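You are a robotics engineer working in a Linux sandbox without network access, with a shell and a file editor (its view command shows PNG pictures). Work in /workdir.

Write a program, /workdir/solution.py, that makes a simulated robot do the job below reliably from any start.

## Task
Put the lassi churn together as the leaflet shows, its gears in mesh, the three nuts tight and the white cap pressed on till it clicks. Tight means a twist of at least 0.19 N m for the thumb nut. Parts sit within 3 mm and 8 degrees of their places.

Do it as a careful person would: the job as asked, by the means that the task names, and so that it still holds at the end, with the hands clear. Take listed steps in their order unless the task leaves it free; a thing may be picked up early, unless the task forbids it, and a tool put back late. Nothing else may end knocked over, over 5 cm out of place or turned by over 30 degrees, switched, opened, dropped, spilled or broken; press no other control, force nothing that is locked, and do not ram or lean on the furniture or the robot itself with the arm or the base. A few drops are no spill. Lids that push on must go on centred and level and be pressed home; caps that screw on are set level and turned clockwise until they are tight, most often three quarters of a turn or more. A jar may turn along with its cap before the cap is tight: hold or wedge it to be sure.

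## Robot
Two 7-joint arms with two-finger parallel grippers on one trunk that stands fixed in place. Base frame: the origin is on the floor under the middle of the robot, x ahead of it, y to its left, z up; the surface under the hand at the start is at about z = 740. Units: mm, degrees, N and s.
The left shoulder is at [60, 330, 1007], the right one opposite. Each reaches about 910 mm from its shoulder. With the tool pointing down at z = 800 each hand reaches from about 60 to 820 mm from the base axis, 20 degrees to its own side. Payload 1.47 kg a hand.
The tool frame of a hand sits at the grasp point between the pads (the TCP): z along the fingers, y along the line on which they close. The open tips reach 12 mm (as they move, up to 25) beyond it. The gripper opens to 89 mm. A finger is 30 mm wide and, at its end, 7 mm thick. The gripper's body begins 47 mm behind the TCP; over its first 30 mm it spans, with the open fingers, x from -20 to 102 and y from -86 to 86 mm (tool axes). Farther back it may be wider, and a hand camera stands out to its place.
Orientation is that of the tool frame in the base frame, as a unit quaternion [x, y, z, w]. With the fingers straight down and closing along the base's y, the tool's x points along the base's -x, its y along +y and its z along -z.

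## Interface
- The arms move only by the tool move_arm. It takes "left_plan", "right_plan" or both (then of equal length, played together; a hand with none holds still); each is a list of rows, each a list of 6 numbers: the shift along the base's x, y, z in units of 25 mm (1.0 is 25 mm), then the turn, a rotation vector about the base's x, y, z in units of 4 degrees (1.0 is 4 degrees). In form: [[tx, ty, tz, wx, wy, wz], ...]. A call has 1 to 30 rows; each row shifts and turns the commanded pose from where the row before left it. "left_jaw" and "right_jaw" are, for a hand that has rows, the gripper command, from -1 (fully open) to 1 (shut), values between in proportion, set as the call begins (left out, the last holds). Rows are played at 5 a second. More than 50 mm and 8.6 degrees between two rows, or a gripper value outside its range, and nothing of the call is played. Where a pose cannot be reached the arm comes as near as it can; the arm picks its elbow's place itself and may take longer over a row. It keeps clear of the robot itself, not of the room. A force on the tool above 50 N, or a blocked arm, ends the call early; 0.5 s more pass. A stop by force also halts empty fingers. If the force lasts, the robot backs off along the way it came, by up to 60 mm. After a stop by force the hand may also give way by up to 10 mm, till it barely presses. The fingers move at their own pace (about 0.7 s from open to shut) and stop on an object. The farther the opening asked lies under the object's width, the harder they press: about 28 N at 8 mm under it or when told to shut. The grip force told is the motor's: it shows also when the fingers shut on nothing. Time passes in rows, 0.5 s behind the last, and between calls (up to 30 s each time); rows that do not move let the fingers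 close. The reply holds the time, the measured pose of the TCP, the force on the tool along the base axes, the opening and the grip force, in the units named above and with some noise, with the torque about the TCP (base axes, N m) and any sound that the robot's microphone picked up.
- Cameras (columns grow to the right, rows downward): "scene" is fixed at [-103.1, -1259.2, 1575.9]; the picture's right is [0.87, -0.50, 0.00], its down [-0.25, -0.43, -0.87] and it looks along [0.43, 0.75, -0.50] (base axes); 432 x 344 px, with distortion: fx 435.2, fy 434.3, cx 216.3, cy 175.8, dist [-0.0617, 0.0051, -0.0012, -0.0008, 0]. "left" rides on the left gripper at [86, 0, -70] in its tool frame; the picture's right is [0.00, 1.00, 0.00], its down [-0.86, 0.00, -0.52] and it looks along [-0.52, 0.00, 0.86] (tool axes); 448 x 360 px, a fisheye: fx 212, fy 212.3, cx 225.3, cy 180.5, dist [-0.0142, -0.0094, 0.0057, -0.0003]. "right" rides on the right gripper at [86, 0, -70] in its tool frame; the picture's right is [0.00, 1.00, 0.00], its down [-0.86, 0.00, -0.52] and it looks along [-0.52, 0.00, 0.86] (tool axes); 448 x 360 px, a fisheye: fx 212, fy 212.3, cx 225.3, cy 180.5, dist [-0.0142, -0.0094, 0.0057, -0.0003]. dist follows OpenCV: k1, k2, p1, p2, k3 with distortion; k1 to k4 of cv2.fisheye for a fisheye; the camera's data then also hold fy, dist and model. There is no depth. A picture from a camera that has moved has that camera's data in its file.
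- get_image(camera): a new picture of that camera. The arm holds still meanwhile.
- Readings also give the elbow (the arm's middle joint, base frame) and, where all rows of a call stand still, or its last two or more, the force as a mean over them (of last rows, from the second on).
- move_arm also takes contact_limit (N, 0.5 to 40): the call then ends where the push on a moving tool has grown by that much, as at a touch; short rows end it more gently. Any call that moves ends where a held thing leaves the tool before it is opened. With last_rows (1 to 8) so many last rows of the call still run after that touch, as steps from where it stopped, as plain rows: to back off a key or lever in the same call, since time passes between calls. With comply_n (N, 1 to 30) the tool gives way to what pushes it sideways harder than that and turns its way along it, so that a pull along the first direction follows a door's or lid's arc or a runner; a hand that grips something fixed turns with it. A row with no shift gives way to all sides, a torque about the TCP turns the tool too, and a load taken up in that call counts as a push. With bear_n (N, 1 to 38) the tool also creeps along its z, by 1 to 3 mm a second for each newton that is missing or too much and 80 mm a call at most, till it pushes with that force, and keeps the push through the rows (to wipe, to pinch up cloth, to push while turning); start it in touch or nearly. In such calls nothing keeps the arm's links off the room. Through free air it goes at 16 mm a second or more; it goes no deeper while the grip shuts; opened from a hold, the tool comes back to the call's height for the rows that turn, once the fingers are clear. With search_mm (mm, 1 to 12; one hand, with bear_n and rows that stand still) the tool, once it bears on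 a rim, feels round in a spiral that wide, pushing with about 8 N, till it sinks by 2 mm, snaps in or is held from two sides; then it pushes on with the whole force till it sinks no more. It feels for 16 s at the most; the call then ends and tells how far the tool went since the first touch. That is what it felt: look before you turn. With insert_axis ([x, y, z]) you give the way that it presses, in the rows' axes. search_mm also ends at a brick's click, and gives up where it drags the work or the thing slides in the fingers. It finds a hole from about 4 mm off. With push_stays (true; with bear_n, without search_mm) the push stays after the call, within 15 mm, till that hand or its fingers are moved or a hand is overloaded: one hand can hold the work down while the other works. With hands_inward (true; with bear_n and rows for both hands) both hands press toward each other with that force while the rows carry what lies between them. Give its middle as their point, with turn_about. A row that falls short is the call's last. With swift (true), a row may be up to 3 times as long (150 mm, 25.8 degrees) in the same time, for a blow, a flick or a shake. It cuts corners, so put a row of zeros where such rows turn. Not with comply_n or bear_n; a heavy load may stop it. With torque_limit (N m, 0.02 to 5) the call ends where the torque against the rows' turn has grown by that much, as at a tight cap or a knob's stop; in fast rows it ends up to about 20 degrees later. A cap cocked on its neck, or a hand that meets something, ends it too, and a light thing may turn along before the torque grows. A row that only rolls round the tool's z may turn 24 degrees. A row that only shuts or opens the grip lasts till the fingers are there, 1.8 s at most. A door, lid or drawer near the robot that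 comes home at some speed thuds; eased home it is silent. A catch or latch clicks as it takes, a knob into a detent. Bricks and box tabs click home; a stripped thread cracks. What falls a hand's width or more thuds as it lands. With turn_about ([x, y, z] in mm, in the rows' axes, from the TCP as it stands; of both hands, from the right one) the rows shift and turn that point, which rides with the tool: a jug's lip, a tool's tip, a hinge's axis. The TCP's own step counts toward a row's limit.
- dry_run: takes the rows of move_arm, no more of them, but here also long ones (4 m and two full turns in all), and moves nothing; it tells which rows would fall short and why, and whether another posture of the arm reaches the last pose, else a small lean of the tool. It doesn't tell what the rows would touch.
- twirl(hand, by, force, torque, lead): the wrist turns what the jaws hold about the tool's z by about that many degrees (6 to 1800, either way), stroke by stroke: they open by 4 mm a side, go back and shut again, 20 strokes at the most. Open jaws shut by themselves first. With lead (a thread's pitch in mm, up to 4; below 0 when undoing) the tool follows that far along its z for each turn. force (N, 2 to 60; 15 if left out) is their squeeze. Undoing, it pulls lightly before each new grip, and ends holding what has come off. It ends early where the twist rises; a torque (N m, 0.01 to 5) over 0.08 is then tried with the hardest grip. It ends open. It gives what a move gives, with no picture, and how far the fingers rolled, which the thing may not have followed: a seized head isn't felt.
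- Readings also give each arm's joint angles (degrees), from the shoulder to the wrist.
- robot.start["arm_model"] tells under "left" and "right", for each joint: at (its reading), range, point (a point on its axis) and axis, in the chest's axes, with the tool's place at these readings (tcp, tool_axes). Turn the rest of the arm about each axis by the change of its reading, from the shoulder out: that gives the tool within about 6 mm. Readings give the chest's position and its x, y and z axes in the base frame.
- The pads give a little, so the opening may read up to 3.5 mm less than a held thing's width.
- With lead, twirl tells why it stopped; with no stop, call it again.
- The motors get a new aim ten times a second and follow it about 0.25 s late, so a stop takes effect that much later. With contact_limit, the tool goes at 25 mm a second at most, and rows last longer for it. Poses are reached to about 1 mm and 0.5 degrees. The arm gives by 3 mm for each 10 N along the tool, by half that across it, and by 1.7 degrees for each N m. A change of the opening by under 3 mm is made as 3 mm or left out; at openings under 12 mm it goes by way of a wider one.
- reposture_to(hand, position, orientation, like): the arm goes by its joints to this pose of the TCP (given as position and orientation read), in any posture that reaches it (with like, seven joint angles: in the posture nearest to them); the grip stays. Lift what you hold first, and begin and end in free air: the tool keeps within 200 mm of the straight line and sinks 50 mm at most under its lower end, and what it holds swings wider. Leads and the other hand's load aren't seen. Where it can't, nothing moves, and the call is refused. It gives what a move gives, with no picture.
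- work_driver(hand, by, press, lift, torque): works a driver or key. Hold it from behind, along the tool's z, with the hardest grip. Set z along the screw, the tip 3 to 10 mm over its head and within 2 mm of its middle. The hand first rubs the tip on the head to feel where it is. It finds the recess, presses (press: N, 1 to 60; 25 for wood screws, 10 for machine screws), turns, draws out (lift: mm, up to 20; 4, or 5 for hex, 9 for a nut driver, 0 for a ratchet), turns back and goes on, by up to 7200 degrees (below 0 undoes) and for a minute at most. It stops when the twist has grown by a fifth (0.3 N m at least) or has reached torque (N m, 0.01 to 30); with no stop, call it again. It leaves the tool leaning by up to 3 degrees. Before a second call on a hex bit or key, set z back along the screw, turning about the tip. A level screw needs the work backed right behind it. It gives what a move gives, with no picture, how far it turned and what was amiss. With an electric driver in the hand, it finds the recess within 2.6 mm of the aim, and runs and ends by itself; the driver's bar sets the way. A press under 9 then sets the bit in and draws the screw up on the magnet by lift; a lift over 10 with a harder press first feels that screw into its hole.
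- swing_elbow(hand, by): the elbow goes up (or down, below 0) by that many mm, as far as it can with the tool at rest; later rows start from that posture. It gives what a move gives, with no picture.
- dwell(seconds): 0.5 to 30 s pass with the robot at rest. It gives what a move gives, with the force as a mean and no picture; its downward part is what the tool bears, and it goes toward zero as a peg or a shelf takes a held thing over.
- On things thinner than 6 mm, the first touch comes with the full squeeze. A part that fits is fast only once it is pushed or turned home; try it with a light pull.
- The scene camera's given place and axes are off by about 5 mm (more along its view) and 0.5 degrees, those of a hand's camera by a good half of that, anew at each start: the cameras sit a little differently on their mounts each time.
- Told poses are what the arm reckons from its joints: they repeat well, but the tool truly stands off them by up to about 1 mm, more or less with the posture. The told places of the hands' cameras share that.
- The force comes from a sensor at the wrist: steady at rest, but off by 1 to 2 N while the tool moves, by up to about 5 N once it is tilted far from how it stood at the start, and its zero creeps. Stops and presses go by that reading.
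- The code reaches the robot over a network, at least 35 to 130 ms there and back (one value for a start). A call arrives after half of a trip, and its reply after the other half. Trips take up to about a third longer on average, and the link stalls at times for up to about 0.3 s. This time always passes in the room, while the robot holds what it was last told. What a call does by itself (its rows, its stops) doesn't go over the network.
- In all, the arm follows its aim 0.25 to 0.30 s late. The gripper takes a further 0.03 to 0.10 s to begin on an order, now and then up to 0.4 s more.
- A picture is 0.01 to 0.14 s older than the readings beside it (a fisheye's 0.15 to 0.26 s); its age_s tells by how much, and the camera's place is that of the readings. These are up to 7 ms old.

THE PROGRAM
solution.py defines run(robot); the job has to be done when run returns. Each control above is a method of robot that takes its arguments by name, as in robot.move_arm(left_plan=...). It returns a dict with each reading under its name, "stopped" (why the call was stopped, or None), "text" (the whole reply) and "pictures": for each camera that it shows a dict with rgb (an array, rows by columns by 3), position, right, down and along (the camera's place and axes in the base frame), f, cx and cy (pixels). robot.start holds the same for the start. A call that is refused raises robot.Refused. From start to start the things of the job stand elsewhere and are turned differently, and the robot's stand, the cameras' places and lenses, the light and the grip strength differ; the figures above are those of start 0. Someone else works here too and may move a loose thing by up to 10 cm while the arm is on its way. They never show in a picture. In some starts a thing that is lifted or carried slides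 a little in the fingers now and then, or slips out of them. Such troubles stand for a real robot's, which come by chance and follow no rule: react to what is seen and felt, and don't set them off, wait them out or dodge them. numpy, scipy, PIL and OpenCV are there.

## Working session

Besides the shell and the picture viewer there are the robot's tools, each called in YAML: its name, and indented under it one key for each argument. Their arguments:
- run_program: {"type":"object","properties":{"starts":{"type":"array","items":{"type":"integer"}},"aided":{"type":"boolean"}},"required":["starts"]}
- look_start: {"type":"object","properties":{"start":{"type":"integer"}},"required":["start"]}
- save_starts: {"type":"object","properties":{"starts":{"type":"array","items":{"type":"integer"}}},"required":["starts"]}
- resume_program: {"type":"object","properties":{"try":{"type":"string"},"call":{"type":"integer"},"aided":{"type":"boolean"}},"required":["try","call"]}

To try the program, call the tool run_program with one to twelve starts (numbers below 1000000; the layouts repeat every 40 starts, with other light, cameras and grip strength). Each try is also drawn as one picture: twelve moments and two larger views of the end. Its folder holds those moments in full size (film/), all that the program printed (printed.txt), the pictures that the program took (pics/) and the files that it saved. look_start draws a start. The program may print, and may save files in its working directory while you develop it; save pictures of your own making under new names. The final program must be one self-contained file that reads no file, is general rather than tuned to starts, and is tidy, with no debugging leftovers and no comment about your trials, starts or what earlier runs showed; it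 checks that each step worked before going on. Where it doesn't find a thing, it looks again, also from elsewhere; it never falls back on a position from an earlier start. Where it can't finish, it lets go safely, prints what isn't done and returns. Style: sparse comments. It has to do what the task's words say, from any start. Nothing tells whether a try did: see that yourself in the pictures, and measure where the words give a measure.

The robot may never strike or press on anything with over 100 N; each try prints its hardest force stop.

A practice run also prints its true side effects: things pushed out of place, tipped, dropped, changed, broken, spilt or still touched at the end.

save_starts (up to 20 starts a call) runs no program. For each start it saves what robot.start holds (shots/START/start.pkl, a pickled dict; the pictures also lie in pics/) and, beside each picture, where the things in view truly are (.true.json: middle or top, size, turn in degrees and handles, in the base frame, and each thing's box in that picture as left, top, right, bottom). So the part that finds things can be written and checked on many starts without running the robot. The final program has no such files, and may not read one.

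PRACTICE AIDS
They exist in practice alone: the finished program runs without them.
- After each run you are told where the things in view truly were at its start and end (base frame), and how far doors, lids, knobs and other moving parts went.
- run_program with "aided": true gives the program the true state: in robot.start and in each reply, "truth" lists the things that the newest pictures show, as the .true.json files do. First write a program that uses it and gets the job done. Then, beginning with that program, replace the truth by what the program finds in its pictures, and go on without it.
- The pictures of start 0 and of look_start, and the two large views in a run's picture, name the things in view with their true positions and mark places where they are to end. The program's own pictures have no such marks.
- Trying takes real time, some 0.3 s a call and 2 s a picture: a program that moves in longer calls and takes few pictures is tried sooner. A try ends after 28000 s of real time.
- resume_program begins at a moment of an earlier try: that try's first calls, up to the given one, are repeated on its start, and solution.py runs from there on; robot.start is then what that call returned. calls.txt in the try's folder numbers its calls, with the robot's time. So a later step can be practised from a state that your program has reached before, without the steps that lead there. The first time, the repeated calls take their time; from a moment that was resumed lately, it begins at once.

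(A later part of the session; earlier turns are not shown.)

View /workdir/v/a.jpg

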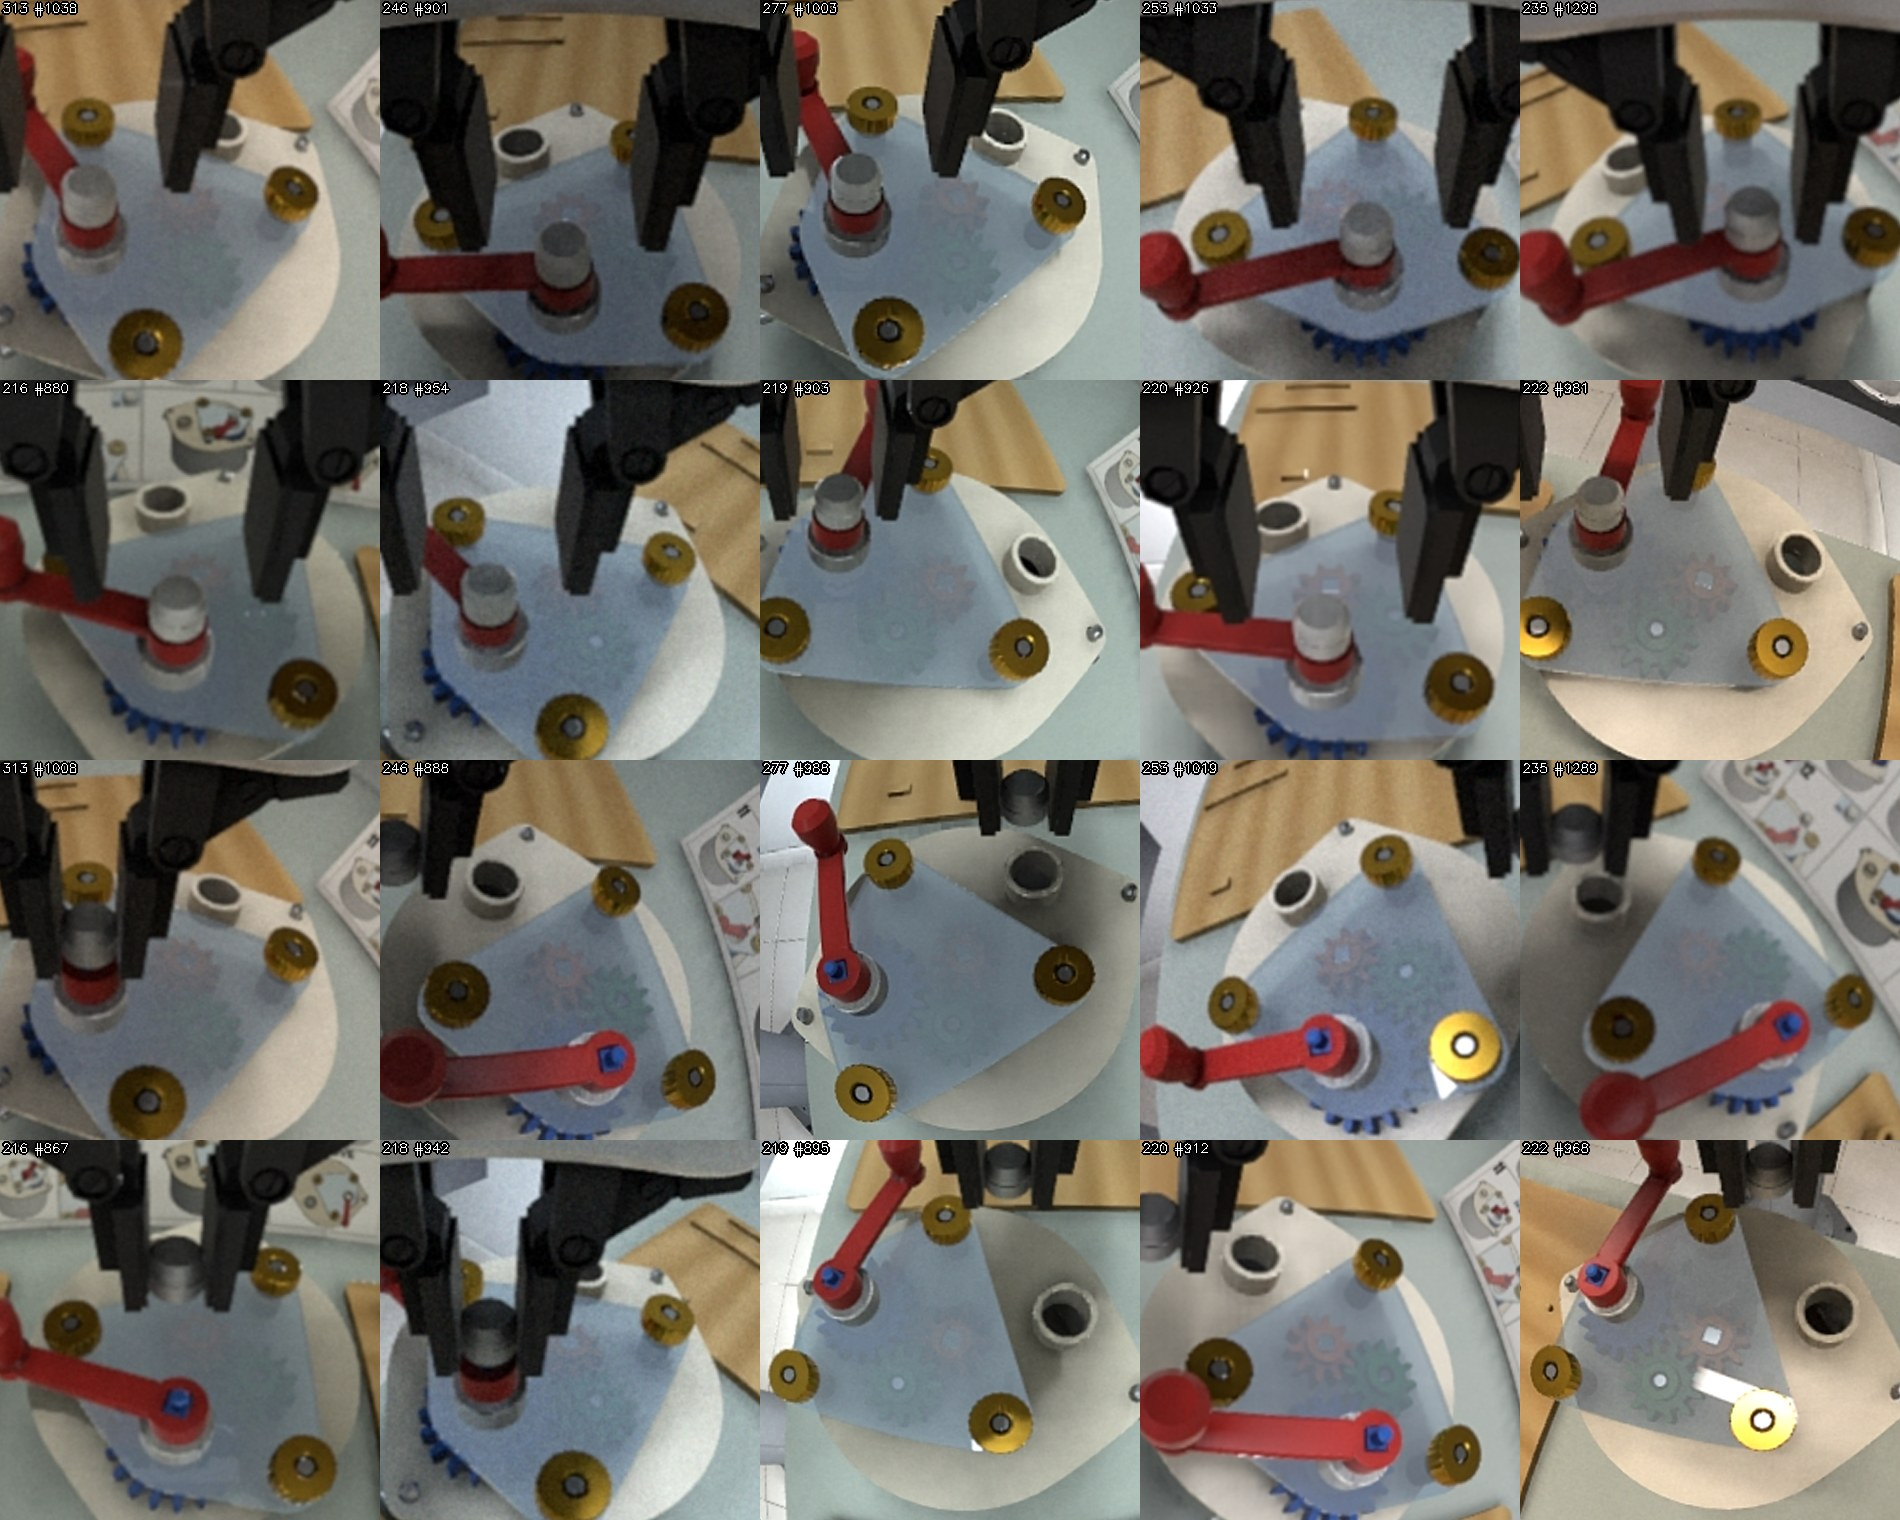

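View /workdir/runs/042_start277/film.png

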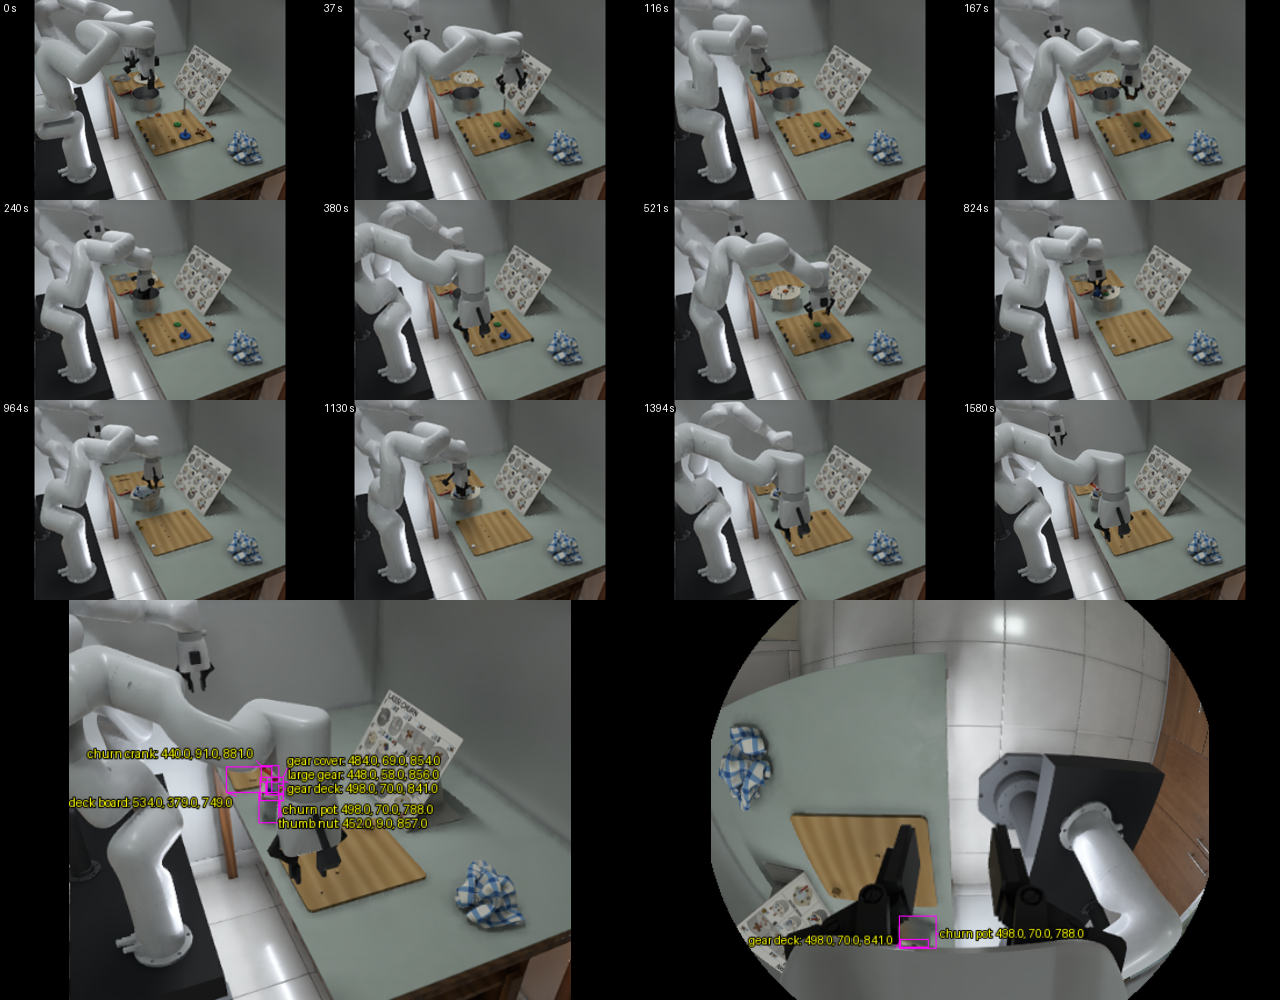

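View /workdir/runs/042_start235/film.png

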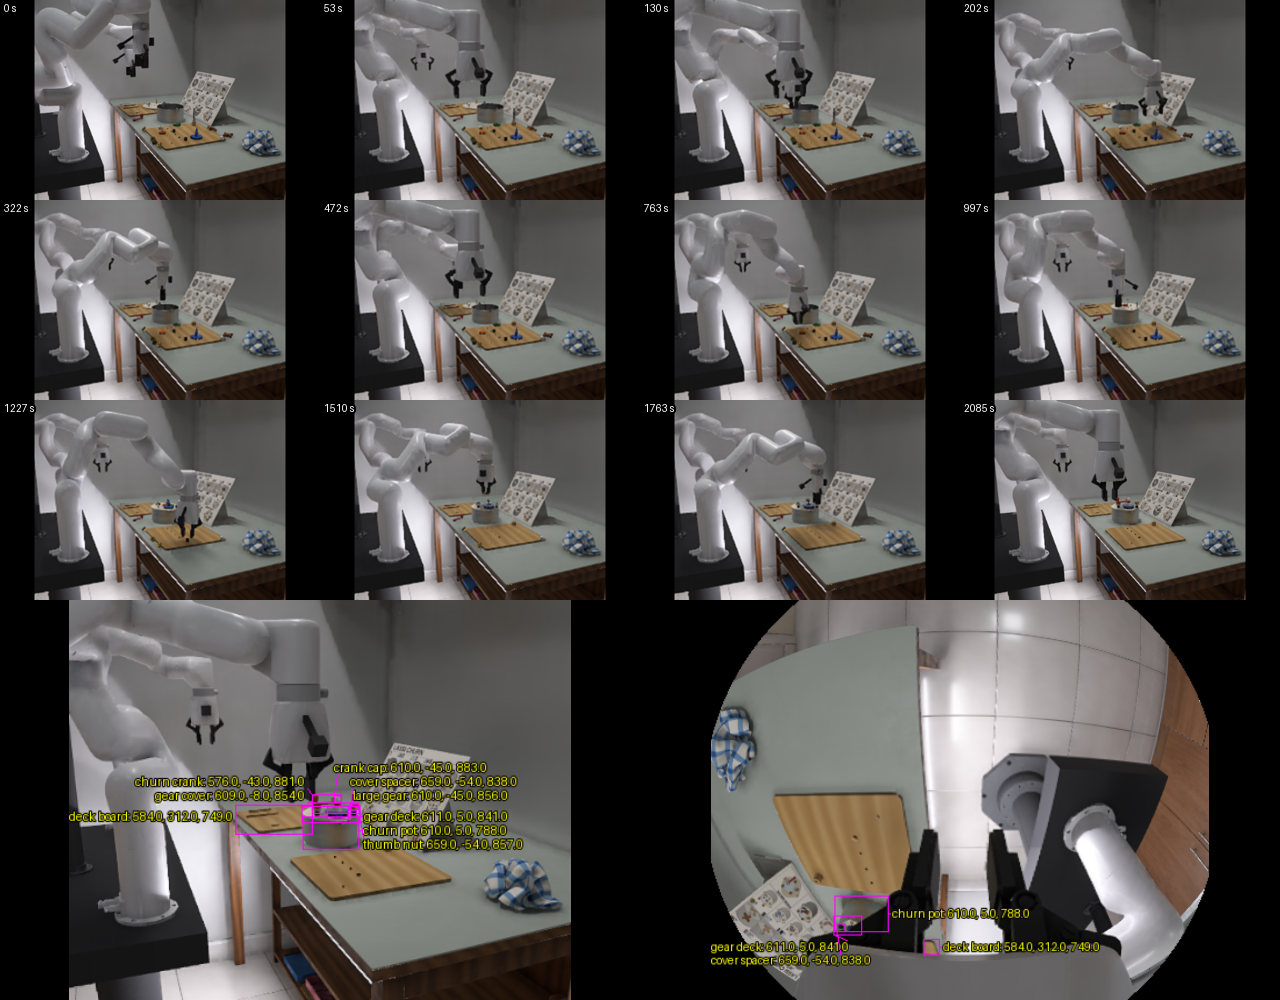

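```bash
cd /workdir && cmp solution.py solution_042.py && echo same && python3 -m py_compile solution.py && echo compiles && wc -l solution.py && grep -nE "open\(|pickle|truth|np\.load|imread|imwrite" solution.py | head
```

```text
same
compiles
2449 solution.py
```

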